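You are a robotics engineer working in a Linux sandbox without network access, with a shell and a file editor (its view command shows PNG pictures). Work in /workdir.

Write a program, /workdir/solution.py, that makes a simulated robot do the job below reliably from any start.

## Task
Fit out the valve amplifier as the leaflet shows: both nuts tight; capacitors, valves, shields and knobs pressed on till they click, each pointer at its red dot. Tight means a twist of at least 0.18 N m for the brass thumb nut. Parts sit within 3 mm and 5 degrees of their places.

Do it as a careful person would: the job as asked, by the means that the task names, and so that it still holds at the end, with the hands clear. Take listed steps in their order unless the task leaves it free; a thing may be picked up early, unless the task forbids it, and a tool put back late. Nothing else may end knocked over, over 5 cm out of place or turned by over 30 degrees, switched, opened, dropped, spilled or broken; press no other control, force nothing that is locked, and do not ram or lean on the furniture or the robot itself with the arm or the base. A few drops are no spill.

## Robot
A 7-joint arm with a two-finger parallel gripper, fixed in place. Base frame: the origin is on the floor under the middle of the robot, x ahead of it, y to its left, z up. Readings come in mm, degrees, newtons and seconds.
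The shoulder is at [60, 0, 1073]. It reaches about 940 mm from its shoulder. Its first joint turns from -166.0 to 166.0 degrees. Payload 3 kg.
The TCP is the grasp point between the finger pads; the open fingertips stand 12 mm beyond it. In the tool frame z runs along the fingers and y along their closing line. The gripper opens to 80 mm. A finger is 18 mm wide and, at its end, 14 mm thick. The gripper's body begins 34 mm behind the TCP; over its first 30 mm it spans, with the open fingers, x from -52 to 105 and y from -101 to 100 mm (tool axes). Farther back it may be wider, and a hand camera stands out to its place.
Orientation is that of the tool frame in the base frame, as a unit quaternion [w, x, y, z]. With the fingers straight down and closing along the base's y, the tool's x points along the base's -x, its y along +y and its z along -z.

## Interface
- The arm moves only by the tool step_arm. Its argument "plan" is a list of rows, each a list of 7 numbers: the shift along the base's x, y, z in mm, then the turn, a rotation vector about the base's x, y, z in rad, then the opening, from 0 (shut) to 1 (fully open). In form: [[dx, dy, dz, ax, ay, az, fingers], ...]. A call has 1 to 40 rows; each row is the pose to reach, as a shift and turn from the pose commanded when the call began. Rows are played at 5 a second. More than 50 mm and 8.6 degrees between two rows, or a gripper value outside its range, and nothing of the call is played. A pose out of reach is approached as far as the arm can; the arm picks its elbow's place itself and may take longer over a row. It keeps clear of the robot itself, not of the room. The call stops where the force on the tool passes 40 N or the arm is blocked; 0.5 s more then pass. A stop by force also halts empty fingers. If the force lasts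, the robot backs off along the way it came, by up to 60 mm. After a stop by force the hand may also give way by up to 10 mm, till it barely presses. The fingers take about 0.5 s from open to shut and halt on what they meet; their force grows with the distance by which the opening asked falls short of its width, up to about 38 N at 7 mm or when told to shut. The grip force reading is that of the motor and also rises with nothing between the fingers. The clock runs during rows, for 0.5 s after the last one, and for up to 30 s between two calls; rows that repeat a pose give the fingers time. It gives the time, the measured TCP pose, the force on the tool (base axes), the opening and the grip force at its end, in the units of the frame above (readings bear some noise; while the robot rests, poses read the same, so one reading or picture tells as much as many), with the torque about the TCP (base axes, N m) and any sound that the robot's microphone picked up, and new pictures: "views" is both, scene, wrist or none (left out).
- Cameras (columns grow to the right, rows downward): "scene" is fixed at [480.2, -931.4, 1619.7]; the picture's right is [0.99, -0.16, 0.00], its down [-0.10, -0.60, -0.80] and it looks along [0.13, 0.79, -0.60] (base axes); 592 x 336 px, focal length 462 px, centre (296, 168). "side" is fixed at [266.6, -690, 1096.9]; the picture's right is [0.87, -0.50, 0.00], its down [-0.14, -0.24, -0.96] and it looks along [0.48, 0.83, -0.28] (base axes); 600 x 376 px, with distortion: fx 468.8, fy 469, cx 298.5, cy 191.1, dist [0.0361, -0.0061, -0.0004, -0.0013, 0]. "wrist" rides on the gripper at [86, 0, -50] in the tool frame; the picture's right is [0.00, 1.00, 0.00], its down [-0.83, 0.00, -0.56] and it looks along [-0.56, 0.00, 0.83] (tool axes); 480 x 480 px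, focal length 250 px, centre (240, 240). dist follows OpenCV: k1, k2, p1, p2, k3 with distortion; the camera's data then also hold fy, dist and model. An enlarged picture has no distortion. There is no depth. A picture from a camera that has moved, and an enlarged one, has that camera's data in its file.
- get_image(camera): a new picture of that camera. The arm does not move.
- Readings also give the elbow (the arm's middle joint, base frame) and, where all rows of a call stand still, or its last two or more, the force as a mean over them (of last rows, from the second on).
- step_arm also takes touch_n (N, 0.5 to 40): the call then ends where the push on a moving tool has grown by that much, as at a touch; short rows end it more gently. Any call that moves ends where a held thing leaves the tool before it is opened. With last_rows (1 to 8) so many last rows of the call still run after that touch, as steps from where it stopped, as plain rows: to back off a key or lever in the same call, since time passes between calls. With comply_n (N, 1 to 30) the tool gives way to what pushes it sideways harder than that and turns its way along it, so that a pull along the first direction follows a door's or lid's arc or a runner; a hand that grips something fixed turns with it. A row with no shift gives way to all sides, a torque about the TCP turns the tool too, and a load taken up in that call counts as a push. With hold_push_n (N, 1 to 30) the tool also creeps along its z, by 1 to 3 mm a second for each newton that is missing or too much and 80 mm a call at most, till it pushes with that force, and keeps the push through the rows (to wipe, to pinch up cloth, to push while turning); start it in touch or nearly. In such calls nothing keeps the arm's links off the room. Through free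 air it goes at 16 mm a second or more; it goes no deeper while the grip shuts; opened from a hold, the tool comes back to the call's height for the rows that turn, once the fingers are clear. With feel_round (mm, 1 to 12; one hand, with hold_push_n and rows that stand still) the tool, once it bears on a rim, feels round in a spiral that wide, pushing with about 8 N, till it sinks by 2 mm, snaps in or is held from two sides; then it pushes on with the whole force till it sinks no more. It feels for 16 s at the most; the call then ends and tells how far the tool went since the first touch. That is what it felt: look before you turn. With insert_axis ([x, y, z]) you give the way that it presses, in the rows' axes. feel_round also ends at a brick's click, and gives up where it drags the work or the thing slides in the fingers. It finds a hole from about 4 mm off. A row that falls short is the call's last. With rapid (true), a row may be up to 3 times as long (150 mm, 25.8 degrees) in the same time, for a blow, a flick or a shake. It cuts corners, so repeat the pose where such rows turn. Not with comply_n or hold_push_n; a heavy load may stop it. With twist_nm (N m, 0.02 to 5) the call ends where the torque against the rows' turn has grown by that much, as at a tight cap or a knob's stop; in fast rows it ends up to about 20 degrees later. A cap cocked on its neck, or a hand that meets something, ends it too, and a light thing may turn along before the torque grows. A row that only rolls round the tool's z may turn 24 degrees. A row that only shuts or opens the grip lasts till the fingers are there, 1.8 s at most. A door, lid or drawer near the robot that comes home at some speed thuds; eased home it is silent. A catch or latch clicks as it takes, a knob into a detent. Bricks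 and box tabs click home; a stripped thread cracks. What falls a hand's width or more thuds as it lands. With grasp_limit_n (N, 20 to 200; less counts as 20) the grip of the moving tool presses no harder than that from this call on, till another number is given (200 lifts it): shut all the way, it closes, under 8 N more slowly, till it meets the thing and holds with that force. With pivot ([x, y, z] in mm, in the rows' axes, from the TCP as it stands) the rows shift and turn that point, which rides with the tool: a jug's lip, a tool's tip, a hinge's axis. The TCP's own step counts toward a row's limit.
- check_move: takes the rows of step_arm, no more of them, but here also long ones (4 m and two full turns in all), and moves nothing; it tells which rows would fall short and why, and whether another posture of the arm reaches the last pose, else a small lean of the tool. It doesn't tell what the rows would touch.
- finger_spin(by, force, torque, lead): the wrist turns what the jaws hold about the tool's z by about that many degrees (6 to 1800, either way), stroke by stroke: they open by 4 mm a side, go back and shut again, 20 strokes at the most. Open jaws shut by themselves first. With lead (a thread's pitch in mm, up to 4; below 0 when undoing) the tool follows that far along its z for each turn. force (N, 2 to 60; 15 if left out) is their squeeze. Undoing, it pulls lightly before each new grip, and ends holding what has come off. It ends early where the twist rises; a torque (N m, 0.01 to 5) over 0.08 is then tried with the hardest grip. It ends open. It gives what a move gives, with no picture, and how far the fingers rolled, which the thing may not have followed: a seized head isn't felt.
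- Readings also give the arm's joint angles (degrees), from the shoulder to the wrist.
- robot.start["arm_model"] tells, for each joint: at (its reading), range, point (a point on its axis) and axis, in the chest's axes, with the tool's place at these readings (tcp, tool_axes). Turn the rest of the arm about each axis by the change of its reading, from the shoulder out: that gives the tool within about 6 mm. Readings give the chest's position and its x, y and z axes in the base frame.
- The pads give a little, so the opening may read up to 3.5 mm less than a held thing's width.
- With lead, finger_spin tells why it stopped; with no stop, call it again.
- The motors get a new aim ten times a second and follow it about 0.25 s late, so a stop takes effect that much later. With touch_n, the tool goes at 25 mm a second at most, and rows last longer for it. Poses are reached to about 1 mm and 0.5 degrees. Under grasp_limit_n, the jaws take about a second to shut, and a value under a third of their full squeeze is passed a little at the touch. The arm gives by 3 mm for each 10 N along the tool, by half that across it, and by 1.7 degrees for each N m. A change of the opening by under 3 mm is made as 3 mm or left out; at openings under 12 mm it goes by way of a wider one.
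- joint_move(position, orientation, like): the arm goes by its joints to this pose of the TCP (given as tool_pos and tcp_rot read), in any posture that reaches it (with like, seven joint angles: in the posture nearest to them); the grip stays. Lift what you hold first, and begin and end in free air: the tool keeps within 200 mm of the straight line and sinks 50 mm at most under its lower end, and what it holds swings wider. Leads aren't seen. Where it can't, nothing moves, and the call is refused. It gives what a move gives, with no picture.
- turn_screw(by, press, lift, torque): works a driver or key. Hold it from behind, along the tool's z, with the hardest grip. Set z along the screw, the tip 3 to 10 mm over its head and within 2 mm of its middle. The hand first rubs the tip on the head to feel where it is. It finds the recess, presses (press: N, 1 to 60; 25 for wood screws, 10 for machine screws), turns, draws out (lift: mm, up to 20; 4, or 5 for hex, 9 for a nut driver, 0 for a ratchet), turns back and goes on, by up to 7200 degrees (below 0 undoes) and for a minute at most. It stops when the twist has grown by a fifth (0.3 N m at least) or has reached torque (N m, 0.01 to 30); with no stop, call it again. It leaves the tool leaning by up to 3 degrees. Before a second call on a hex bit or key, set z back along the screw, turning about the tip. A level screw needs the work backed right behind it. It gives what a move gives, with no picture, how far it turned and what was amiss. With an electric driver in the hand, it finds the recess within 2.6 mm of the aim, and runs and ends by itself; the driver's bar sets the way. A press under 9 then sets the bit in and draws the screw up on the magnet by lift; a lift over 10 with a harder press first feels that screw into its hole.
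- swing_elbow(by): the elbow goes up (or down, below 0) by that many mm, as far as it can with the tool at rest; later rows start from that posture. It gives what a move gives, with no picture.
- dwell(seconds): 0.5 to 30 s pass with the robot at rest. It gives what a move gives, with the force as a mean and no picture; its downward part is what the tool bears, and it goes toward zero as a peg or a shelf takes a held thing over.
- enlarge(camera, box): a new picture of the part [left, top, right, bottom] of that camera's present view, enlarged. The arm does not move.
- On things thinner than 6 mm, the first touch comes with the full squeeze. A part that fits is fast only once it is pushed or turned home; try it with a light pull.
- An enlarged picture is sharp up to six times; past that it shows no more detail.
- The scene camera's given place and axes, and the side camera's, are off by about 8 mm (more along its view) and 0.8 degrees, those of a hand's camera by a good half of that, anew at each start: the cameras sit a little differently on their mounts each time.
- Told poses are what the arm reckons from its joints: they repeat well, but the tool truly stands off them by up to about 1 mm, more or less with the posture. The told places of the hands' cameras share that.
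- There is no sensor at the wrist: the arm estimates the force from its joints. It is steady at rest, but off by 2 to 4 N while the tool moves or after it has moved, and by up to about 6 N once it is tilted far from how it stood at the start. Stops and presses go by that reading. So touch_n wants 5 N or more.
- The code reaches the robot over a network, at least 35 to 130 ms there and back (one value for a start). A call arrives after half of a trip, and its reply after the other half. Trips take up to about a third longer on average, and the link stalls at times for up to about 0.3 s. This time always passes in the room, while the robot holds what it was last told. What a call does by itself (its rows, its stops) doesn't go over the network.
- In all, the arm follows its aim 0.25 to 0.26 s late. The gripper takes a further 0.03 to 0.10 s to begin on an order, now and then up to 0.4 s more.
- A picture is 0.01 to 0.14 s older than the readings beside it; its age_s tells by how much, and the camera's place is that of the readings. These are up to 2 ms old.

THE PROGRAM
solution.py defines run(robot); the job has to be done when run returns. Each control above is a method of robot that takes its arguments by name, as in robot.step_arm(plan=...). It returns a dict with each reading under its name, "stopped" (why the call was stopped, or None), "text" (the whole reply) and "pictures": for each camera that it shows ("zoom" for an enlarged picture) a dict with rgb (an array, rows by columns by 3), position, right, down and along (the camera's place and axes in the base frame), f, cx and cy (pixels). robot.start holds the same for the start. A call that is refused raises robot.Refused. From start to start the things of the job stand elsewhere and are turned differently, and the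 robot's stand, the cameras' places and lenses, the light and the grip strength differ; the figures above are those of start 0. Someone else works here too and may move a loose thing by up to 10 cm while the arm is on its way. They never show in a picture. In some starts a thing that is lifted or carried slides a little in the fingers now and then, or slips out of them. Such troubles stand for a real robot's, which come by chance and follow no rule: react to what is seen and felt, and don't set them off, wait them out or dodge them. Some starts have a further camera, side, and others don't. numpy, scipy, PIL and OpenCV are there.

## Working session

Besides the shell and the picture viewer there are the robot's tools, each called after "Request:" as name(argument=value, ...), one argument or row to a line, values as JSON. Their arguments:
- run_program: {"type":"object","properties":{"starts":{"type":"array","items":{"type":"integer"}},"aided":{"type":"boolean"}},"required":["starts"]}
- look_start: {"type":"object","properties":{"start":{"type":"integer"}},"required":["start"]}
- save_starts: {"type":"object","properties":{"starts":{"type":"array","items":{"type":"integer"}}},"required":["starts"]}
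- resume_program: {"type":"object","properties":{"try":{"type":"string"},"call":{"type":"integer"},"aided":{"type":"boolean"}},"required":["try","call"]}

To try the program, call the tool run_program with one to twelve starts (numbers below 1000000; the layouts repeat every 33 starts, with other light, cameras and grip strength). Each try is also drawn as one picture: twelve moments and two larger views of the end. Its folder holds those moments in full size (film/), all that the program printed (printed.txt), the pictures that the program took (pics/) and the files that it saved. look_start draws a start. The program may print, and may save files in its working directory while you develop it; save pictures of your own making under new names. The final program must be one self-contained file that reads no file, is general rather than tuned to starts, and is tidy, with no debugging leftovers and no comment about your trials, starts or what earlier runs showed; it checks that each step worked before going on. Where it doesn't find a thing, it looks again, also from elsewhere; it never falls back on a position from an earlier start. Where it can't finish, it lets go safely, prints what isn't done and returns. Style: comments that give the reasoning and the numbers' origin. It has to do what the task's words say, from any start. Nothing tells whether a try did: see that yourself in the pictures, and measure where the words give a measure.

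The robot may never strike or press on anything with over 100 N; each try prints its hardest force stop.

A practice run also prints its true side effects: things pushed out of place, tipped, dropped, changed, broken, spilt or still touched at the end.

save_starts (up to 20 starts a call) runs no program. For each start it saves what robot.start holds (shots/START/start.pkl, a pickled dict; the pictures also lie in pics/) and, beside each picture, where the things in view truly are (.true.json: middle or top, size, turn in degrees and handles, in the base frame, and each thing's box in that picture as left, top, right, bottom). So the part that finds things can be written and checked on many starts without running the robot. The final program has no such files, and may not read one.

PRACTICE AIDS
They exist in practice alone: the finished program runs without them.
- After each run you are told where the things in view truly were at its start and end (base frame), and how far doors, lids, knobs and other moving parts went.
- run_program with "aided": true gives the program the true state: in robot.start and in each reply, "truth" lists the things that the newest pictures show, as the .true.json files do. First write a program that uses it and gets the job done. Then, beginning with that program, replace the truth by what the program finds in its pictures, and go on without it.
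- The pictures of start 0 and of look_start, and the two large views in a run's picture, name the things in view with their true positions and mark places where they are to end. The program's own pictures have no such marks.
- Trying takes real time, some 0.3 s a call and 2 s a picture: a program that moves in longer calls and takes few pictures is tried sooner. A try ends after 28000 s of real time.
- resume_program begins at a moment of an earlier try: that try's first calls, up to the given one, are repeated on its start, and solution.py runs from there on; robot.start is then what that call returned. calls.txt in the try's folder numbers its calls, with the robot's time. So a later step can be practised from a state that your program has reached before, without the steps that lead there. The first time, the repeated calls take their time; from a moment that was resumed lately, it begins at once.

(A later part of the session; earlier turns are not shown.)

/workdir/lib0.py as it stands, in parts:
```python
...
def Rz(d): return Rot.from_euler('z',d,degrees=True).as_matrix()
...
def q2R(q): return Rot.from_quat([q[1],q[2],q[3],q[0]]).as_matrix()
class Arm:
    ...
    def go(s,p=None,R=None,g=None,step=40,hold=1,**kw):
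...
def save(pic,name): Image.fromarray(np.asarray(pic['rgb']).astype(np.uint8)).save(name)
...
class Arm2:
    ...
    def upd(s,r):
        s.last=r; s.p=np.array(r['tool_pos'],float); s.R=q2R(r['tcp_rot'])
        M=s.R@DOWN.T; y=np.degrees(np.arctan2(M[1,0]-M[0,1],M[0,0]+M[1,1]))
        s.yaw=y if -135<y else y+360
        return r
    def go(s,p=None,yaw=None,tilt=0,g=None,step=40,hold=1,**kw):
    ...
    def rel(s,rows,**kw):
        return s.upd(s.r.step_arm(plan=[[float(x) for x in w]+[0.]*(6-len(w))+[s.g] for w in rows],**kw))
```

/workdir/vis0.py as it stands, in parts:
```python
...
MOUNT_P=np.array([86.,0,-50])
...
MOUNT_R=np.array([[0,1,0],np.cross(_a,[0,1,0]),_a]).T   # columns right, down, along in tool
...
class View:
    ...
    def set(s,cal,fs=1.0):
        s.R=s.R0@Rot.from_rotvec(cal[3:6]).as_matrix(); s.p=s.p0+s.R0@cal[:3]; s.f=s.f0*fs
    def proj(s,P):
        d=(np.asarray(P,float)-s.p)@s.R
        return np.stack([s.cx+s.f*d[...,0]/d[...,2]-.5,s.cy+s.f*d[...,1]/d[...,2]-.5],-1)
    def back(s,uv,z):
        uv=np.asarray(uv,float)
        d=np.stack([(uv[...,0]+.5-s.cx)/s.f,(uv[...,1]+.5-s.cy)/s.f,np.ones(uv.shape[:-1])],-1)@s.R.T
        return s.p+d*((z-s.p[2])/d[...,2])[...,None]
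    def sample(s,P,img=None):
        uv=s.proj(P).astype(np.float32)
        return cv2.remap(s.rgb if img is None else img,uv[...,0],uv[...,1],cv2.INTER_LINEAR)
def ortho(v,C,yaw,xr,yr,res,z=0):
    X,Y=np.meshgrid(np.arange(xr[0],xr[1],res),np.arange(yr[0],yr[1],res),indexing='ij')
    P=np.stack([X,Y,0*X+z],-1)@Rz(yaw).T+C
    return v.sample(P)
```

Request:
run_program(
  starts=[0],
)

```text
start 0: the program ran to its end; ended at 99 s after 132 calls; force stops 0; side effects: none; picture: runs/007_start0/film.png
truly, at the start (base frame, mm): amplifier chassis middle [698.0, 122.0, 794.0], turned -92.0 degrees; ring transformer middle [799.0, -148.0, 763.0], turned -91.0 degrees; clamp disc middle [719.0, -147.0, 749.0], turned -91.0 degrees; ring transformer middle [798.0, -252.0, 763.0], turned -91.0 degrees; clamp disc middle [718.0, -251.0, 749.0], turned -91.0 degrees; small valve middle [666.0, 502.0, 773.0], turned -90.0 degrees; valve shield middle [598.0, 502.0, 776.0], turned -90.0 degrees; small valve middle [666.0, 430.0, 773.0], turned -90.0 degrees; valve shield middle [598.0, 430.0, 776.0], turned -90.0 degrees; small valve middle [666.0, 358.0, 773.0], turned -90.0 degrees; valve shield middle [598.0, 358.0, 776.0], turned -90.0 degrees; rectifier valve middle [734.0, 502.0, 791.0], turned -90.0 degrees; power valve middle [734.0, 430.0, 786.0], turned -90.0 degrees; power valve middle [734.0, 358.0, 786.0], turned -90.0 degrees; can capacitor middle [802.0, 502.0, 770.0], turned -90.0 degrees; can capacitor middle [802.0, 358.0, 770.0], turned -90.0 degrees
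truly, at the end (base frame, mm): amplifier chassis middle [698.0, 122.0, 794.0], turned -92.0 degrees; ring transformer middle [799.0, -148.0, 763.0], turned -91.0 degrees; clamp disc middle [719.0, -147.0, 749.0], turned -91.0 degrees; ring transformer middle [798.0, -252.0, 763.0], turned -91.0 degrees; clamp disc middle [718.0, -251.0, 749.0], turned -91.0 degrees; small valve middle [666.0, 502.0, 773.0], turned -90.0 degrees; valve shield middle [598.0, 502.0, 776.0], turned -90.0 degrees; small valve middle [666.0, 430.0, 773.0], turned -90.0 degrees; valve shield middle [598.0, 430.0, 776.0], turned -90.0 degrees; small valve middle [666.0, 358.0, 773.0], turned -90.0 degrees; valve shield middle [598.0, 358.0, 776.0], turned -90.0 degrees; rectifier valve middle [734.0, 502.0, 791.0], turned -90.0 degrees; power valve middle [734.0, 430.0, 786.0], turned -90.0 degrees; power valve middle [734.0, 358.0, 786.0], turned -90.0 degrees; can capacitor middle [802.0, 502.0, 770.0], turned -90.0 degrees; can capacitor middle [802.0, 358.0, 770.0], turned -90.0 degrees
1, -0.1, 0.3], [0.0, 0.0, 0.2])] [24.2, 28.1, -15.3, 100.2, 9.0, 52.9, 4.9]
[([0.7, 0.6, -0.1], [-0.2, -0.3, 0.0]), ([-0.4, -0.1, -0.2], [-0.1, 0.2, -0.0]), ([-0.4, -0.1, -0.2], [-0.1, 0.2, -0.0])] [33.2, 28.4, -26.3, 102.3, 15.2, 53.1, 70.5]
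[([0.4, -0.1, 0.5], [0.2, 0.0, 0.0]), ([0.2, 0.3, -0.6], [0.2, 0.0, -0.1]), ([0.2, -0.3, 0.5], [-0.3, 0.1, -0.1])] [23.2, 25.6, -15.1, 93.0, 7.0, 62.4, 6.3]
[([-0.5, -0.2, -0.1], [0.3, 0.1, 0.3]), ([-0.5, -0.1, -0.1], [0.3, 0.1, -0.1]), ([0.5, 0.9, -0.3], [-0.3, -0.3, -0.1])] [27.3, 22.8, -16.6, 112.3, 8.4, 45.8, 6.2]
[([-0.1, -0.5, 0.1], [-0.2, -0.1, 0.0]), ([-0.1, -0.5, 0.2], [-0.2, -0.1, -0.1]), ([0.1, 0.4, 0.5], [0.5, 0.3, 0.0])] [16.6, 26.9, -5.8, 101.1, 3.8, 52.5, -50.8]
[([0.1, 0.1, -0.2], [0.0, -0.4, 0.1]), ([0.1, 0.0, -0.5], [0.1, 0.1, -0.0]), ([0.2, 0.0, -0.3], [0.1, 0.1, -0.0])] [7.8, 25.1, 4.4, 104.0, -2.3, 51.1, -106.9]
[([-0.1, -0.0, 0.8], [-0.0, -0.2, 0.2]), ([0.1, -0.1, -0.6], [-0.0, -0.1, 0.2]), ([-0.0, -0.1, -0.5], [-0.0, -0.1, -0.3])] [0.0, 24.2, 12.1, 106.1, -6.5, 50.2, -164.5]
[([-0.2, 0.6, 0.3], [0.4, 0.1, -0.1]), ([-0.3, -0.5, 0.3], [-0.2, 0.2, 0.0]), ([-0.1, 0.4, 0.2], [0.0, -0.2, -0.0])] [-2.7, 25.7, 3.4, 106.6, 18.2, 48.8, -101.8]
[([-0.5, -0.5, -0.6], [-0.1, 0.2, 0.1]), ([0.2, -0.1, -0.3], [-0.2, 0.2, 0.1]), ([0.3, 0.5, 0.6], [0.3, -0.5, 0.1])] [-1.8, 35.2, -17.9, 95.8, 13.7, 50.8, -25.3]
[([0.2, 0.3, 0.0], [0.1, -0.1, -0.5]), ([-0.1, -0.2, 0.0], [0.1, -0.1, 0.1]), ([-0.2, -0.2, -0.1], [0.1, -0.1, 0.1])] [12.9, 35.3, -30.8, 103.7, 23.8, 47.6, 40.2]
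[([-0.2, 0.0, 0.0], [0.1, -0.4, 0.0]), ([0.0, 0.1, 0.1], [0.1, 0.1, -0.1]), ([0.0, 0.1, 0.1], [0.1, 0.1, -0.1])] [-18.5, 35.9, -2.0, 95.6, 1.6, 48.5, -111.1]
[([-0.3, 0.0, 0.2], [-0.4, -0.0, 0.1]), ([0.5, 0.0, -0.3], [0.2, 0.4, 0.0]), ([0.4, 0.0, -0.3], [0.1, -0.0, 0.1])] [-12.9, 24.1, -3.7, 128.2, 40.4, 10.9, -54.8]
[([0.4, -0.6, -0.3], [0.2, -0.1, 0.2]), ([0.2, 0.3, 0.8], [-0.3, -0.1, 0.2]), ([0.2, 0.0, -0.2], [0.2, -0.1, -0.3])] [41.4, 44.8, -9.7, 70.1, 7.6, 65.5, 31.6]
[([-0.6, 0.0, -0.8], [0.1, -0.1, -0.0]), ([-0.4, -0.3, 0.5], [0.1, -0.1, 0.2]), ([0.5, -0.3, 0.4], [0.1, -0.1, 0.2])] [49.1, 54.2, -17.1, 54.6, 14.5, 72.8, 94.4]
[([-0.3, 0.4, -0.7], [-0.1, -0.2, -0.2]), ([0.7, 0.2, 0.6], [-0.1, -0.2, -0.2]), ([0.0, 0.4, -0.5], [-0.2, 0.3, -0.2])] [26.5, 43.5, 4.7, 76.4, -3.6, 60.6, -58.1]
[([-0.3, -0.5, 0.5], [0.0, -0.4, 0.0]), ([0.1, -0.5, -0.7], [0.0, 0.1, 0.1]), ([0.1, 0.5, 0.7], [0.0, 0.1, 0.1])] [65.6, 19.0, -26.7, 133.9, -5.3, 5.7, 27.0]
```

```bash
cd /workdir; cat >> vis0.py <<'E'
def ticks(ys=(-126,-79,-32),x0=-64.,r=15.6):
    return np.array([[x0+r*np.cos(a),y+r*np.sin(a),0] for y in ys for a in np.radians([27*k for k in range(-5,6) if k])])
def find_dots(v,C,yaw,M,win=3.0):
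    res=0.1; out=[]
    g=np.arange(-win-1.5,win+1.5,res); X,Y=np.meshgrid(g,g,indexing='ij')
    gray=v.rgb.astype(np.float32).mean(2)
    for i,m in enumerate(M):
        P=(np.stack([X,Y,0*X],-1)+m)@Rz(yaw).T+C
        uv=v.proj(P)
        if uv.min()<1 or uv.max()>478: continue
        I=v.sample(P,gray); bg=np.median(I)
        D=ndi.gaussian_filter(I,10)-ndi.gaussian_filter(I,4); D[np.hypot(X,Y)>win]=0
        k=np.unravel_index(D.argmax(),D.shape); rr=np.hypot(X-X[k],Y-Y[k])
        ring=I[(rr>1.4)&(rr<1.9)]
        if ring.std()>0.05*ring.mean() or I[k]>0.8*ring.mean(): continue
        w=np.clip(ring.mean()-I-0.2*(ring.mean()-I[k]),0,None)*(rr<1.4)
        c=(P*w[...,None]).sum((0,1))/w.sum()
        out.append((i,v.proj(c)))
    return out
E
cat > tmp/a.py <<'E'
exec(open('/workdir/vis0.py').read())
L=pickle.load(open('runs/007_start0/cal.pkl','rb'))
C=np.array([698,122,790.]);yaw=-2;cal=np.zeros(6);fs=1;m=np.array([47,15.6,27.])
V=[(k//5,View(e['pic'])) for k,e in enumerate(L) if e['tag']=='c' and e['kind']=='zoom']
def model(m): return np.array([[-64+m[1]*np.cos(a),-79+j*m[0]+m[1]*np.sin(a),0] for j in (-1,0,1) for a in np.radians([m[2]*k for k in range(-5,6) if k])])
for it,free in enumerate([10,10,13,14]):
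    obs=[]
    for k,v in V:
        v.set(cal,fs); o=find_dots(v,C,yaw,model(m),3 if it==0 else 1.5)
        if o: obs.append((k,v,np.array([a for a,b in o]),np.array([b for a,b in o])))
    x0=np.r_[C,yaw,cal,m,fs]
    def f(y,split=False):
        x=x0.copy(); x[:free]=y; r=[]
        M=model(x[10:13])@Rz(x[3]).T+x[:3]
        for k,v,i,uv in obs:
            v.set(x[4:10],x[13]); r.append((v.back(uv,x[2])-M[i])[:,:2])
        return r if split else np.vstack(r).ravel()
    s=least_squares(f,x0[:free],loss='soft_l1',f_scale=0.2,x_scale='jac'); x=x0.copy();x[:free]=s.x
    C,yaw,cal,m,fs=x[:3],x[3],x[4:10],x[10:13],x[13]
    print(C.round(2),yaw.round(3),cal[:3].round(2),np.degrees(cal[3:]).round(3),m.round(3),fs,np.sqrt(np.mean(s.fun**2)))
    if it>1:
      for (k,v,i,uv),r in zip(obs,f(s.x,True)): print('  ',k,len(i),r.mean(0).round(2),r.std(0).round(3))
E
python3 tmp/a.py
```

```text
[697.54 120.84 787.5 ] -1.44 [-1.16 -2.38  0.53] [-0.143  0.104 -0.239] [47.  15.6 27. ] 1.0 0.29569797308594137
[697.54 120.84 787.5 ] -1.466 [-1.13 -2.38  0.53] [-0.144  0.091 -0.216] [47.  15.6 27. ] 1.0 0.2991677496982123
[696.05 119.11 792.19] -1.41 [-1.14  0.8  -8.05] [-0.274  0.09  -0.279] [48.101 16.025 27.014] 1.0 0.10030993454448076
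   0 28 [ 0.03 -0.04] [0.023 0.028]
   1 28 [-0.06 -0.01] [0.025 0.051]
   1 6 [-0.05 -0.06] [0.017 0.032]
   1 18 [-0.04 -0.11] [0.023 0.043]
   2 30 [-0.08  0.04] [0.028 0.028]
   2 6 [-0.06  0.03] [0.011 0.047]
   3 29 [-0.    0.21] [0.026 0.033]
   3 1 [-0.02  0.27] [0. 0.]
   4 16 [0.23 0.25] [0.026 0.046]
   4 1 [0.22 0.17] [0. 0.]
   5 28 [ 0.   -0.12] [0.032 0.027]
   5 7 [-0.03 -0.14] [0.022 0.027]
   5 10 [-0.02 -0.14] [0.024 0.034]
   6 28 [-0.02 -0.02] [0.063 0.035]
   6 2 [-0.09 -0.01] [0.027 0.013]
   6 21 [-0.03  0.01] [0.064 0.035]
   7 24 [ 0.1  -0.01] [0.021 0.037]
   7 11 [0.11 0.02] [0.026 0.031]
   7 3 [0.11 0.06] [0.038 0.034]
[696.03 119.09 792.19] -1.402 [-1.12  0.78 -8.73] [-0.284  0.087 -0.287] [48.118 16.032 27.016] 1.002940389089269 0.09503085601131495
   0 28 [-0.02 -0.07] [0.027 0.036]
   1 28 [-0.03 -0.01] [0.025 0.061]
   1 6 [-0.04 -0.07] [0.016 0.03 ]
   1 18 [-0.01 -0.11] [0.024 0.051]
   2 30 [-0.04  0.05] [0.031 0.03 ]
   2 7 [-0.02  0.04] [0.014 0.042]
   3 29 [-0.01  0.18] [0.025 0.045]
   4 16 [0.19 0.21] [0.03  0.064]
   4 2 [0.19 0.16] [0.004 0.016]
   5 28 [ 0.   -0.15] [0.028 0.043]
   5 7 [-0.03 -0.13] [0.022 0.025]
   5 10 [-0.02 -0.15] [0.023 0.037]
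   6 28 [-0.02  0.01] [0.063 0.047]
   6 2 [-0.1  -0.01] [0.03  0.012]
   6 21 [-0.04  0.04] [0.064 0.044]
   7 24 [ 0.07 -0.03] [0.03  0.065]
   7 11 [0.1  0.04] [0.027 0.035]
   7 3 [0.1  0.08] [0.033 0.035]
```

```bash
cd /workdir; cat >> vis0.py <<'E'
def ring_edges(v,c,r,w,n=72,arc=None,res=0.1):
    th=np.linspace(0,2*np.pi,n,endpoint=False); rr=np.arange(r-w,r+w+1e-6,res)
    P=np.array(c)+np.stack([np.cos(th)[:,None]*rr,np.sin(th)[:,None]*rr,np.zeros((n,len(rr)))],-1)
    uv=v.proj(P); ok=(uv.min((1,2))>1)&(uv.max((1,2))<478)
    I=v.sample(P,v.rgb.astype(np.float32))
    G=np.linalg.norm(ndi.gaussian_filter1d(I,1.5,axis=1,order=1,mode='nearest'),axis=2)
    k=G.argmax(1); ok&=(k>1)&(k<len(rr)-2)&(G.max(1)>2)
    i=np.arange(n)[ok];k=k[ok]
    d=0.5*(G[i,k-1]-G[i,k+1])/(G[i,k-1]-2*G[i,k]+G[i,k+1])
    R=rr[k]+d*res
    return v.proj(np.array(c)+np.stack([np.cos(th[i])*R,np.sin(th[i])*R,0*R],-1))
def fit_ring(V,c,r,ws=(2.5,1.5,1.0,0.7)):
    x=np.r_[c,r].astype(float)
    for w in ws:
        ob=[(v,ring_edges(v,x[:3],x[3],w)) for v in V]; ob=[(v,u) for v,u in ob if len(u)>10]
        f=lambda y: np.concatenate([np.linalg.norm((v.back(u,y[2])-y[:3])[:,:2],axis=1)-y[3] for v,u in ob])
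        s=least_squares(f,x,loss='cauchy',f_scale=0.25); x=s.x
    return x,np.median(abs(s.fun)),len(ob)
E
cat > tmp/a.py <<'E'
exec(open('/workdir/vis0.py').read())
L=pickle.load(open('runs/007_start0/cal.pkl','rb'))
cal=np.r_[-1.14,0.8,-7.8,np.radians([-0.274,0.09,-0.279])]
V=[View(e['pic'],cal) for k,e in enumerate(L) if e['tag']=='c' and e['kind']=='zoom']
yaw=-1.41; C=np.array([696.05,119.11,792.05])
for n,c,r in [('pad',(59,-115,.5),31),('pad',(59,115,.5),31),('red',(-45,-127,0),2.3),('red',(-45,-31,0),2.3),
  ('v3o',(-64,22,8),11.3),('v2o',(-64,74,8),11.3),('v1o',(-64,126,8),11.3),('v3i',(-64,22,8),6.5),('v2i',(-64,74,8),6.5),('v1i',(-64,126,8),6.5),
  ('Ro',(-2,-72,10),17),('Lo',(-2,2,10),17),('Reco',(-2,77,10),17),('Ri',(-2,-72,10),10),('Li',(-2,2,10),10),('Reci',(-2,77,10),10),
  ('c1o',(62,-28,12),15),('c2o',(62,32,12),15),('c1i',(62,-28,12),13),('c2i',(62,32,12),13),('bolt',(61,-114,57),2),('bolt',(61,116,57),2),('sh',(-64,-127,18),2),('sh',(-64,-79,18),2),('sh',(-64,-31,18),2)]:
    x,e,k=fit_ring(V,C+Rz(yaw)@c,r)
    print(n,(Rz(-yaw)@(x[:3]-C)).round(2),x[3].round(2),e.round(3),k)
v=View(L[10]['pic'],cal)
Image.fromarray(ortho(v,C,yaw,(-120,120),(-190,190),0.3)).save('tmp/m.png')
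E
python3 tmp/a.py
```

```text
pad [ 6.2170e+01 -1.1091e+02 -1.0000e-02] 29.75 0.107 10
pad [ 62.13 119.2    0.31] 29.67 0.171 13
red [ -45.48 -126.97    0.27] 2.31 0.081 11
red [-45.46 -30.87   0.35] 2.32 0.091 18
v3o [-63.89  23.22   8.19] 11.18 0.107 18
v2o [-63.91  76.27   8.09] 11.18 0.119 14
v1o [-63.84 125.24   7.96] 10.3 0.288 10
v3i [-63.92  23.2    8.32] 6.34 0.111 16
v2i [-63.92  76.24   8.38] 6.31 0.132 13
v1i [-64.2  126.91   7.87] 8.8 0.244 10
Ro [ -1.87 -70.87  10.01] 16.69 0.081 18
Lo [-1.89  4.18 10.06] 16.71 0.088 31
Reco [-1.9  79.21 10.12] 16.7 0.11 17
Ri [ -1.89 -70.88  10.06] 9.83 0.081 17
Li [-1.89  4.18 10.13] 9.82 0.084 29
Reci [-1.9  79.21 10.25] 9.8 0.102 17
c1o [ 64.75 -26.48  12.4 ] 14.04 0.248 12
c2o [64.86 33.22 12.5 ] 14.06 0.272 14
c1i [ 64.73 -26.49  12.44] 14.03 0.247 12
c2i [64.81 33.81 11.87] 14.08 0.275 14
bolt [  60.29 -115.28   55.33] 2.05 0.209 5
bolt [ 60.14 115.23  56.53] 1.45 0.223 5
sh [ -63.94 -127.     16.15] 2.03 0.127 7
sh [-63.95 -78.99  16.18] 2.03 0.13 10
sh [-63.97 -30.99  16.22] 2.06 0.141 13
```

View /workdir/tmp/m.png

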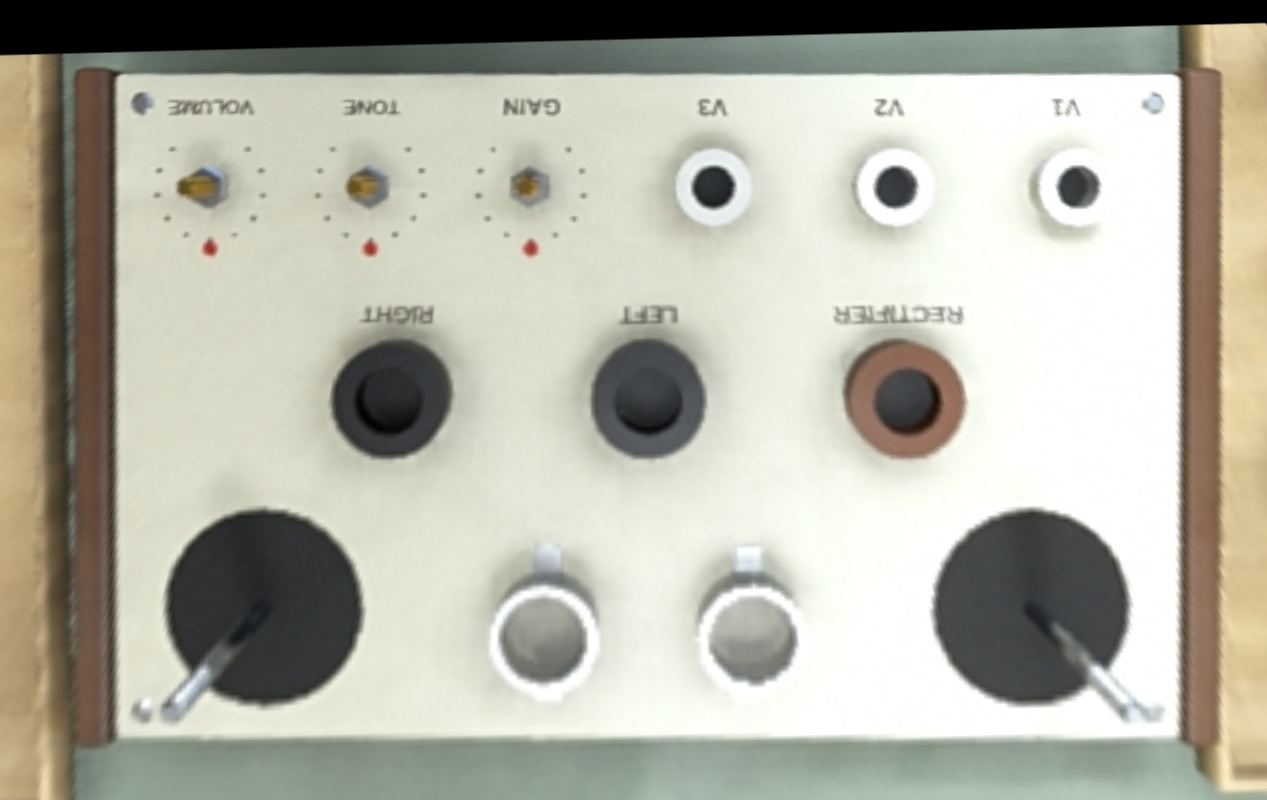

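```bash
cd /workdir; cat > tmp/a.py <<'E'
exec(open('/workdir/vis0.py').read())
np.set_printoptions(suppress=True)
L=pickle.load(open('runs/007_start0/cal.pkl','rb'))
cal=np.r_[-1.14,0.8,-7.8,np.radians([-0.274,0.09,-0.279])]
def Vs(t): return [View(e['pic'],cal) for k,e in enumerate(L) if e['tag']==t and e['kind']=='zoom']
V=Vs('c')
yaw=-1.41; C=np.array([696.05,119.11,792.05])+Rz(yaw)@[2.1,4.12,0]
for n,c,r in [('v1o',(-66,125,8),11.2),('v1i',(-66,125,8),6.3),
  ('c1o',(62,-30,12),15.2),('c2o',(62,30,12),15.2),('c1i',(62,-30,12),12.8),('c2i',(62,30,12),12.8),('bolt',(60,-115,57),2),('bolt',(60,115,57),2)]:
    x,e,k=fit_ring(V,C+Rz(yaw)@c,r,(1,.8,.6))
    print(n,(Rz(-yaw)@(x[:3]-C)).round(2),x[3].round(2),e.round(3),k)
V=Vs('t')
v=View([e for e in L if e['tag']=='t'][0]['pic'],cal)
for n,c,r in [('T',(799,-147,781),29),('T',(798,-251,781),29),('Th',(799,-147,781),4),('D',(719,-146,753),20),('D',(718,-250,753),20),('Dh',(719,-146,753),4)]:
    x,e,k=fit_ring(V,c,r)
    print(n,x.round(2),e.round(3),k)
Image.fromarray(ortho(v,np.array([700,-200,762]),0,(-140,140),(-120,120),0.4)).save('tmp/o.png')
V=Vs('r')
for n,c,r in [('S',(598,431,807),13),('Sh',(598,431,807),6.5),('C',(802,359,795),12),('Ci',(802,359,795),9)]:
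    x,e,k=fit_ring(V,c,r,(2,1.5,1,.6))
    print(n,x.round(2),e.round(3),k)
Z=[e for e in L if e['kind']=='zoom']
W=Image.new('RGB',(480*4,480*3))
for k,i in enumerate([32,34,44,46,48,50,52,54,60,61,62,63]):
    W.paste(Image.fromarray(Z[i]['pic']['rgb']),(480*(k%4),480*(k//4)))
W.save('tmp/m.png')
E
python3 tmp/a.py
```

```text
v1o [-66.05 125.2    8.15] 11.24 0.141 11
v1i [-66.04 125.14   8.39] 6.25 0.149 10
c1o [ 62.06 -30.02  11.73] 14.82 0.263 12
c2o [62.1  30.5  11.63] 14.79 0.248 12
c1i [ 62.15 -30.06  11.98] 13.53 0.208 12
c2i [62.23 29.98 12.14] 13.68 0.209 14
bolt [  60.14 -115.     56.72] 2.03 0.103 4
bolt [ 60.11 114.9   56.92] 2.12 0.15 6
T [ 800.32 -146.37  780.9    28.87] 0.094 5
T [ 799.29 -250.29  780.91   28.87] 0.126 6
Th [ 800.37 -146.36  780.95    3.98] 0.09 4
D [ 720.36 -145.48  753.07   20.03] 0.074 6
D [ 719.32 -249.53  753.02   19.98] 0.072 6
Dh [ 720.36 -145.49  753.07    3.48] 0.081 5
S [598.   430.4  806.67  12.91] 0.144 9
Sh [598.   430.42 806.71   6.77] 0.128 9
C [802.21 359.07 793.97  12.45] 0.169 5
Ci [802.28 359.15 795.17   9.43] 0.172 5
```

View /workdir/tmp/m.png

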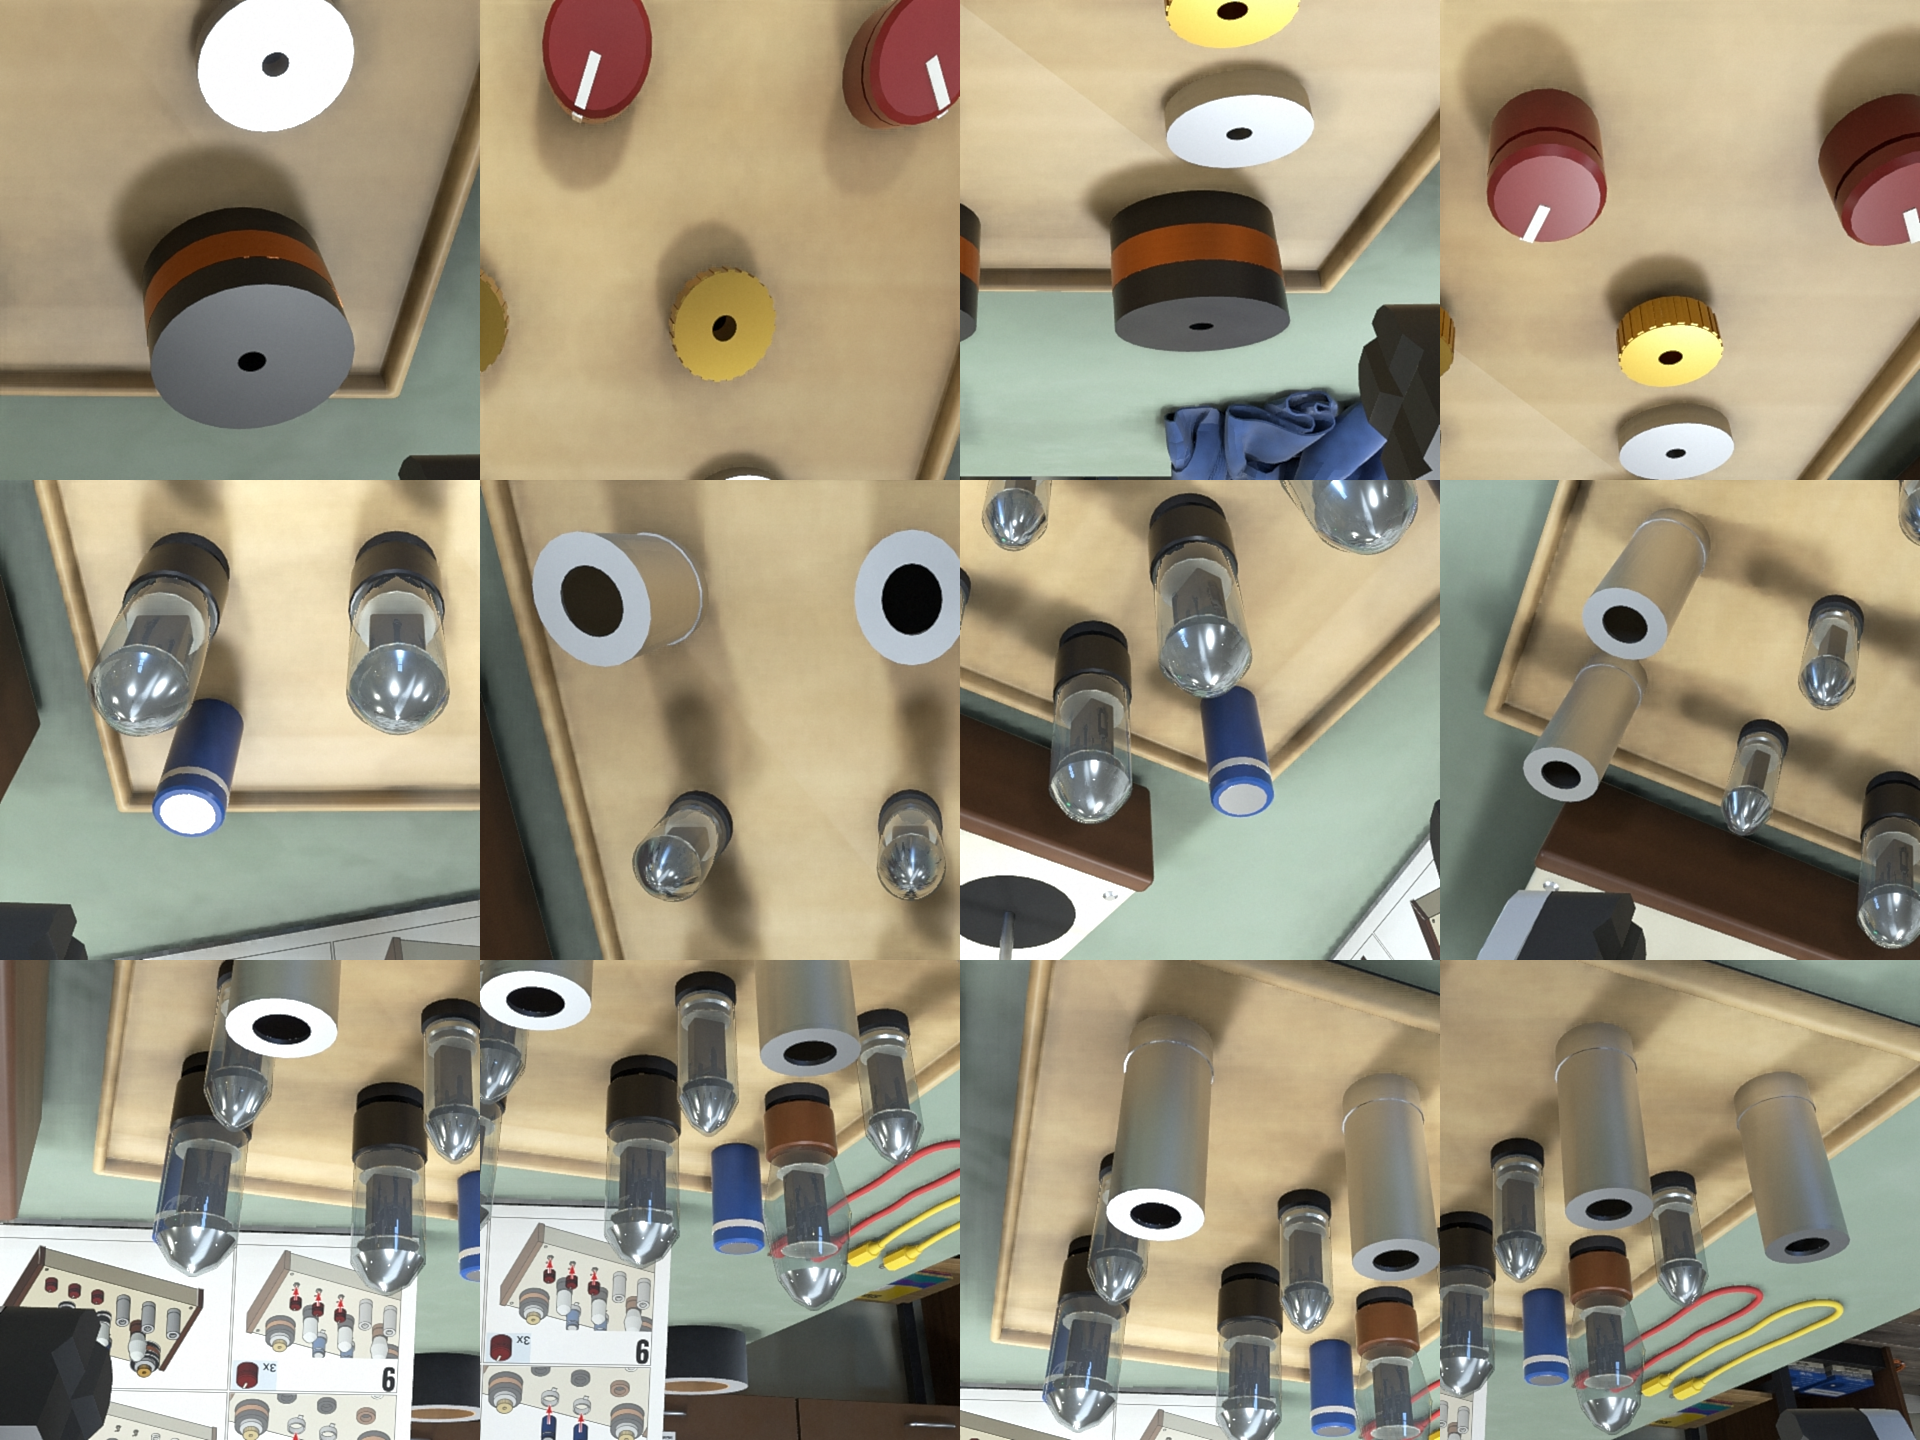

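View /workdir/tmp/o.png

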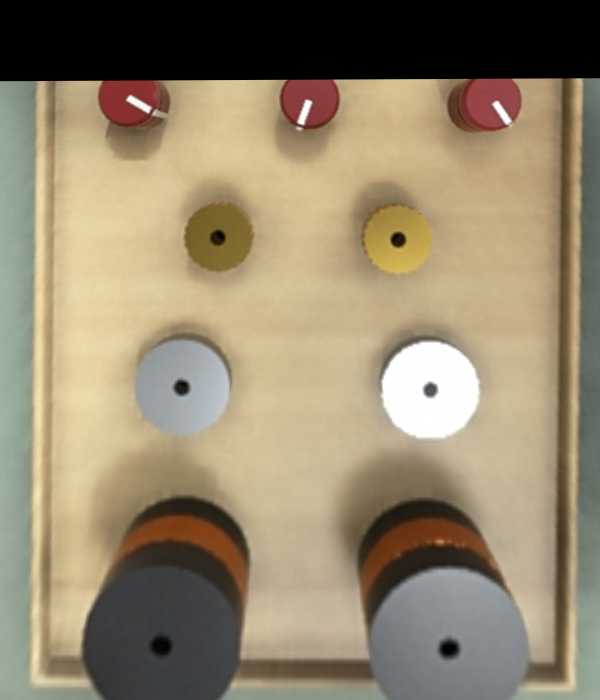

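```bash
cd /workdir; cat > tmp/a.py <<'E'
exec(open('/workdir/vis0.py').read())
np.set_printoptions(suppress=True)
L=pickle.load(open('runs/007_start0/cal.pkl','rb'))
cal=np.r_[-1.14,0.8,-7.8,np.radians([-0.274,0.09,-0.279])]
def Vs(t): return [View(e['pic'],cal) for k,e in enumerate(L) if e['tag']==t and e['kind']=='zoom']
V=Vs('t')
for n,c,r in [('N',(656,-161,762),14),('N',(655,-233,762),14),('Nh',(656,-161,762),3),('K',(600,-124,764),11.5),('K',(600,-196,764),11.5),('K',(599,-268,764),11.5)]:
    x,e,k=fit_ring(V,c,r,(3,2.5,1.5,1,.7))
    print(n,x.round(2),e.round(3),k)
for e in L:
    if e['kind']=='full':
        v=View(e['pic']); Rt=v.R0@MOUNT_R.T
        print((v.p0-Rt@MOUNT_P-e['p']).round(2),np.degrees(Rot.from_matrix(Rt@q2R(e['q']).T).as_rotvec()).round(2))
# side profiles: rectify on the vertical plane through the axis, facing the camera
def side(v,c,h,w=25,res=0.15):
    d=np.array(c[:2])-v.p[:2]; d/=np.linalg.norm(d); t=np.array([-d[1],d[0],0])
    Z,T=np.meshgrid(np.arange(h+8,-12,-res),np.arange(-w,w,res),indexing='ij')
    I=v.sample(np.array(c)+T[...,None]*t+Z[...,None]*np.array([0,0,1.])).copy()
    for z in range(0,h+8,10):
        y=int((h+8-z)/res); cv2.line(I,(0,y),(25,y),(255,0,0),1); cv2.putText(I,str(z),(26,y+4),0,.4,(255,0,0))
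    for x in range(-20,21,5): cv2.line(I,(int((x+w)/res),0),(int((x+w)/res),12),(255,0,0),1)
    return I
Z=[View(e['pic'],cal) for e in L if e['kind']=='zoom']
Image.fromarray(np.hstack([side(Z[61],(734,502.5,745),95),side(Z[61],(734,430.5,745),95),side(Z[61],(666,430.5,745),95),side(Z[61],(802,502.5,745),95),side(Z[46],(656,-161,745),95),side(Z[46],(600,-196,745),95)])).save('tmp/m.png')
E
python3 tmp/a.py
```

```text
N [ 656.15 -160.39  760.19   13.56] 0.125 7
N [ 655.49 -233.25  759.72   13.84] 0.183 9
Nh [ 656.17 -160.43  760.22    3.19] 0.063 7
K [ 600.52 -124.29  763.82   11.93] 0.078 4
K [ 599.78 -196.29  763.71   11.92] 0.067 8
K [ 599.03 -268.38  763.71   11.95] 0.07 4
[ 1.35 -0.43  0.02] [ 0.03  0.05 -0.14]
[ 1.02 -0.5   0.01] [ 0.01  0.06 -0.12]
[ 1.28 -0.77 -0.1 ] [ 0.12  0.02 -0.07]
[ 1.23 -0.38 -0.1 ] [ 0.07  0.08 -0.04]
[ 1.68 -0.15  0.1 ] [-0.07  0.06 -0.14]
[ 1.49 -0.19 -0.1 ] [ 0.07  0.08 -0.03]
[1.28 0.06 0.27] [ 0.02  0.03 -0.09]
[ 1.62 -0.65  0.11] [ 0.05  0.02 -0.04]
[ 1.05 -0.59 -0.3 ] [-0.06  0.06 -0.14]
[ 0.97 -0.16 -0.11] [ 0.06  0.06 -0.07]
[ 1.34 -0.6   0.08] [ 0.04  0.06 -0.1 ]
[ 1.04 -0.63 -0.02] [ 0.03 -0.06 -0.11]
[ 1.21 -0.65 -0.11] [ 0.   -0.01 -0.09]
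[ 1.28 -0.08  0.04] [ 0.03  0.05 -0.18]
[ 1.4  -0.42  0.27] [ 0.14  0.   -0.08]
[ 0.99 -0.73 -0.32] [ 0.05 -0.03 -0.07]
```

View /workdir/tmp/m.png

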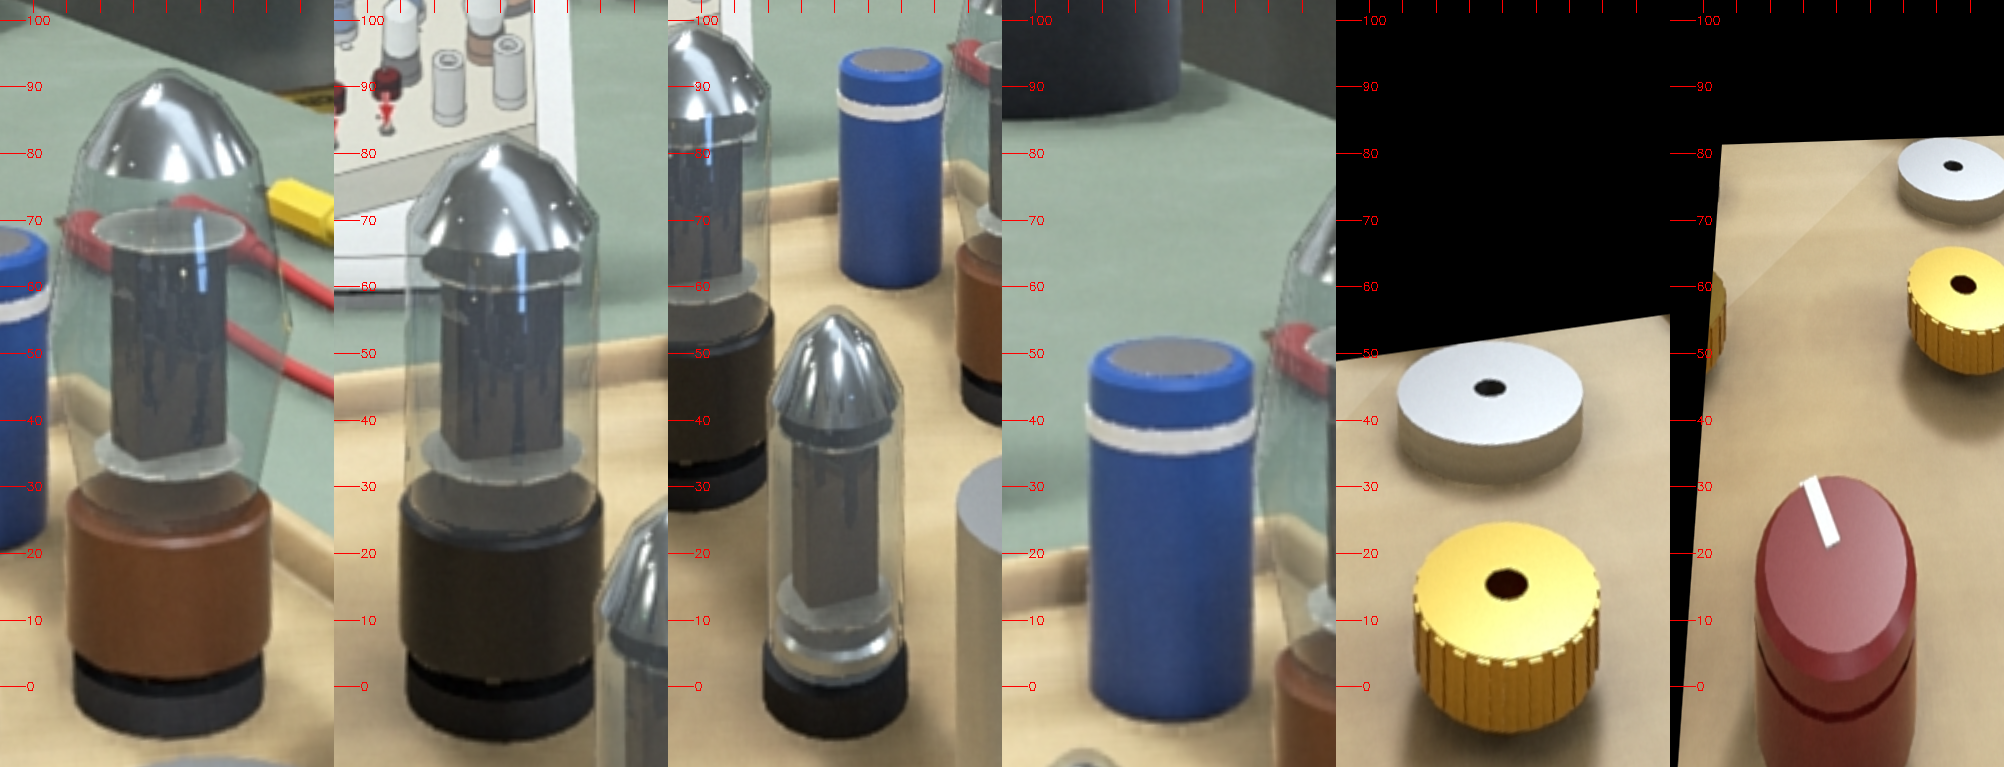

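```bash
cd /workdir; cat >> lib0.py <<'E'
OFF=np.array([1.25,-0.43,0])
CH=np.array([696.05,119.11,792.05])+Rz(-1.41)@[2.1,4.12,0]
def Wc(x,y,z=0): return CH+Rz(-1.41)@np.array([x,y,z])-OFF
def say(tag,r):
    t=[l for l in r['text'].split('\n') if not any(l.startswith(k) for k in('clock','tool_pos','tcp_rot','wrist_force','ft_torque','finger_gap','gripper_force','joint','elbow','chest'))]
    print(tag,r['clock'],r['tool_pos'],'F',r['wrist_force'],'T',r['ft_torque'],'gap',r['finger_gap'],r['gripper_force'],r['stopped'],t)
    return r
def pick(a,P,d,yaw=0,hi=930,**kw):
    P=np.array(P)-OFF
    a.go([a.p[0],a.p[1],max(a.p[2],hi)])
    a.go([P[0],P[1],hi],yaw,g=min(1,(d+16)/80))
    a.go(P+[0,0,40],yaw); a.go(P+[0,0,15],yaw,step=10)
    say('down',a.go(P,yaw,step=5,touch_n=8))
    a.g=0; say('grip',a.rel([[0,0,0]]*2,**kw))
    say('lift',a.rel([[0,0,5],[0,0,15],[0,0,40],[0,0,70]]))
    a.go([P[0],P[1],hi],yaw)
def held(robot): robot.enlarge(camera='wrist',box=[120,180,360,420])
E
cat > solution.py <<'E'
exec(open('/workdir/lib0.py').read())
def run(robot):
    a=Arm2(robot)
    a.go([600,100,1000],0)
    pick(a,[800.3,-146.4,772],58); held(robot)
    B=Wc(60,-115)
    a.go([B[0],B[1],930],0); say('above',a.go(B+[0,0,57+27+5],0,step=10)); held(robot)
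    say('ins',a.go(B+[0,0,24],0,step=5,touch_n=8)); held(robot)
    print(sorted(a.last.keys()))
    a.g=.95; say('open',a.rel([[0,0,0]]*2))
    pick(a,[720.36,-145.48,745+13],40); held(robot)
    a.go([B[0],B[1],930],0); say('above',a.go(B+[0,0,57+13+5],0,step=10)); held(robot)
    say('ins',a.go(B+[0,0,36+10],0,step=5,touch_n=8)); held(robot)
    a.g=.7; say('open',a.rel([[0,0,0]]*2))
    pick(a,[656.16,-160.4,745+15],28); held(robot)
    robot.enlarge(camera='side',box=[300,130,400,193])
    a.go([B[0],B[1],930],0); say('above',a.go(B+[0,0,57+15+5],0,step=10)); held(robot)
    say('ins',a.go(B+[0,0,44+10],0,step=3,touch_n=6)); held(robot)
    u=proj(robot.start['pictures']['side'],B+[0,0,60]); box=[int(u[0]-50),int(u[1]-31),int(u[0]+50),int(u[1]+31)]
    robot.enlarge(camera='side',box=box)
    for k in range(3):
        r=say('spin',a.upd(robot.finger_spin(by=720,force=20,torque=0.3,lead=1.0)))
        held(robot); robot.enlarge(camera='side',box=box)
    print([t for t in robot.get_image(camera='wrist')['truth']])
E
```

```text
(no output)
```

Request:
run_program(
  starts=[0],
  aided=true,
)

```text
start 0: the program ran to its end; ended at 214 s after 57 calls; force stops 0; side effects: none; picture: runs/008_start0/film.png
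truly, at the start (base frame, mm): amplifier chassis middle [698.0, 122.0, 794.0], turned -92.0 degrees; ring transformer middle [799.0, -148.0, 763.0], turned -91.0 degrees; clamp disc middle [719.0, -147.0, 749.0], turned -91.0 degrees; ring transformer middle [798.0, -252.0, 763.0], turned -91.0 degrees; clamp disc middle [718.0, -251.0, 749.0], turned -91.0 degrees; small valve middle [666.0, 502.0, 773.0], turned -90.0 degrees; valve shield middle [598.0, 502.0, 776.0], turned -90.0 degrees; small valve middle [666.0, 430.0, 773.0], turned -90.0 degrees; valve shield middle [598.0, 430.0, 776.0], turned -90.0 degrees; small valve middle [666.0, 358.0, 773.0], turned -90.0 degrees; valve shield middle [598.0, 358.0, 776.0], turned -90.0 degrees; rectifier valve middle [734.0, 502.0, 791.0], turned -90.0 degrees; power valve middle [734.0, 430.0, 786.0], turned -90.0 degrees; power valve middle [734.0, 358.0, 786.0], turned -90.0 degrees; can capacitor middle [802.0, 502.0, 770.0], turned -90.0 degrees; can capacitor middle [802.0, 358.0, 770.0], turned -90.0 degrees
truly, at the end (base frame, mm): amplifier chassis middle [698.0, 122.0, 794.0], turned -92.0 degrees; ring transformer middle [754.0, 5.0, 810.0], turned -91.0 degrees; clamp disc middle [755.0, 6.0, 832.0], turned -91.0 degrees; ring transformer middle [798.0, -252.0, 763.0], turned -91.0 degrees; clamp disc middle [718.0, -251.0, 749.0], turned -91.0 degrees; small valve middle [666.0, 502.0, 773.0], turned -90.0 degrees; valve shield middle [598.0, 502.0, 776.0], turned -90.0 degrees; small valve middle [666.0, 430.0, 773.0], turned -90.0 degrees; valve shield middle [598.0, 430.0, 776.0], turned -90.0 degrees; small valve middle [666.0, 358.0, 773.0], turned -90.0 degrees; valve shield middle [598.0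, 358.0, 776.0], turned -90.0 degrees; rectifier valve middle [734.0, 502.0, 791.0], turned -90.0 degrees; power valve middle [734.0, 430.0, 786.0], turned -90.0 degrees; power valve middle [734.0, 358.0, 786.0], turned -90.0 degrees; can capacitor middle [802.0, 502.0, 770.0], turned -90.0 degrees; can capacitor middle [802.0, 358.0, 770.0], turned -90.0 degrees
, -0.31, -0.23]', 'fingers rolled: 720.0', 'strokes: 6']
spin 213.8 [753.7, 6.7, 849.2] F [0.3, 0.4, 0.6] T [0.13, 0.09, 0.12] gap 41.5 0.1 None ['mean force: [0.15, 0.49, 0.76]', 'fingers rolled: 720.0', 'strokes: 6']
[{'name': 'amplifier chassis', 'centre': [698.0, 122.0, 794.0], 'size': [344.0, 204.0, 109.0], 'yaw': -92.0, 'tilt': 0, 'foot_top_z': [740.0, 849.0]}, {'name': 'ring transformer', 'centre': [754.0, 5.0, 810.0], 'size': [58.0, 58.0, 36.0], 'yaw': -91.0, 'tilt': 0, 'foot_top_z': [792.0, 828.0]}, {'name': 'clamp disc', 'centre': [755.0, 6.0, 832.0], 'size': [40.0, 40.0, 8.0], 'yaw': -91.0, 'tilt': 0, 'foot_top_z': [828.0, 836.0]}, {'name': 'ring transformer', 'centre': [798.0, -252.0, 763.0], 'size': [58.0, 58.0, 36.0], 'yaw': -91.0, 'tilt': 0, 'foot_top_z': [745.0, 781.0]}, {'name': 'clamp disc', 'centre': [718.0, -251.0, 749.0], 'size': [40.0, 40.0, 8.0], 'yaw': -91.0, 'tilt': 0, 'foot_top_z': [745.0, 753.0]}, {'name': 'small valve', 'centre': [666.0, 502.0, 773.0], 'size': [21.0, 21.0, 57.0], 'yaw': -90.0, 'tilt': 0, 'foot_top_z': [745.0, 802.0]}, {'name': 'valve shield', 'centre': [598.0, 502.0, 776.0], 'size': [26.0, 26.0, 62.0], 'yaw': -90.0, 'tilt': 0, 'foot_top_z': [745.0, 807.0]}, {'name': 'small valve', 'centre': [666.0, 430.0, 773.0], 'size': [21.0, 21.0, 57.0], 'yaw': -90.0, 'tilt': 0, 'foot_top_z': [745.0, 802.0]}, {'name': 'valve shield', 'centre': [598.0, 430.0, 776.0], 'size': [26.0,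 26.0, 62.0], 'yaw': -90.0, 'tilt': 0, 'foot_top_z': [745.0, 807.0]}, {'name': 'small valve', 'centre': [666.0, 358.0, 773.0], 'size': [21.0, 21.0, 57.0], 'yaw': -90.0, 'tilt': 0, 'foot_top_z': [745.0, 802.0]}, {'name': 'valve shield', 'centre': [598.0, 358.0, 776.0], 'size': [26.0, 26.0, 62.0], 'yaw': -90.0, 'tilt': 0, 'foot_top_z': [745.0, 807.0]}, {'name': 'rectifier valve', 'centre': [734.0, 502.0, 791.0], 'size': [37.0, 37.0, 93.0], 'yaw': -90.0, 'tilt': 0, 'foot_top_z': [745.0, 838.0]}, {'name': 'power valve', 'centre': [734.0, 430.0, 786.0], 'size': [31.0, 31.0, 83.0], 'yaw': -90.0, 'tilt': 0, 'foot_top_z': [745.0, 828.0]}, {'name': 'power valve', 'centre': [734.0, 358.0, 786.0], 'size': [31.0, 31.0, 83.0], 'yaw': -90.0, 'tilt': 0, 'foot_top_z': [745.0, 828.0]}, {'name': 'can capacitor', 'centre': [802.0, 502.0, 770.0], 'size': [25.0, 25.0, 50.0], 'yaw': -90.0, 'tilt': 0, 'foot_top_z': [745.0, 795.0]}, {'name': 'can capacitor', 'centre': [802.0, 358.0, 770.0], 'size': [25.0, 25.0, 50.0], 'yaw': -90.0, 'tilt': 0, 'foot_top_z': [745.0, 795.0]}]
```

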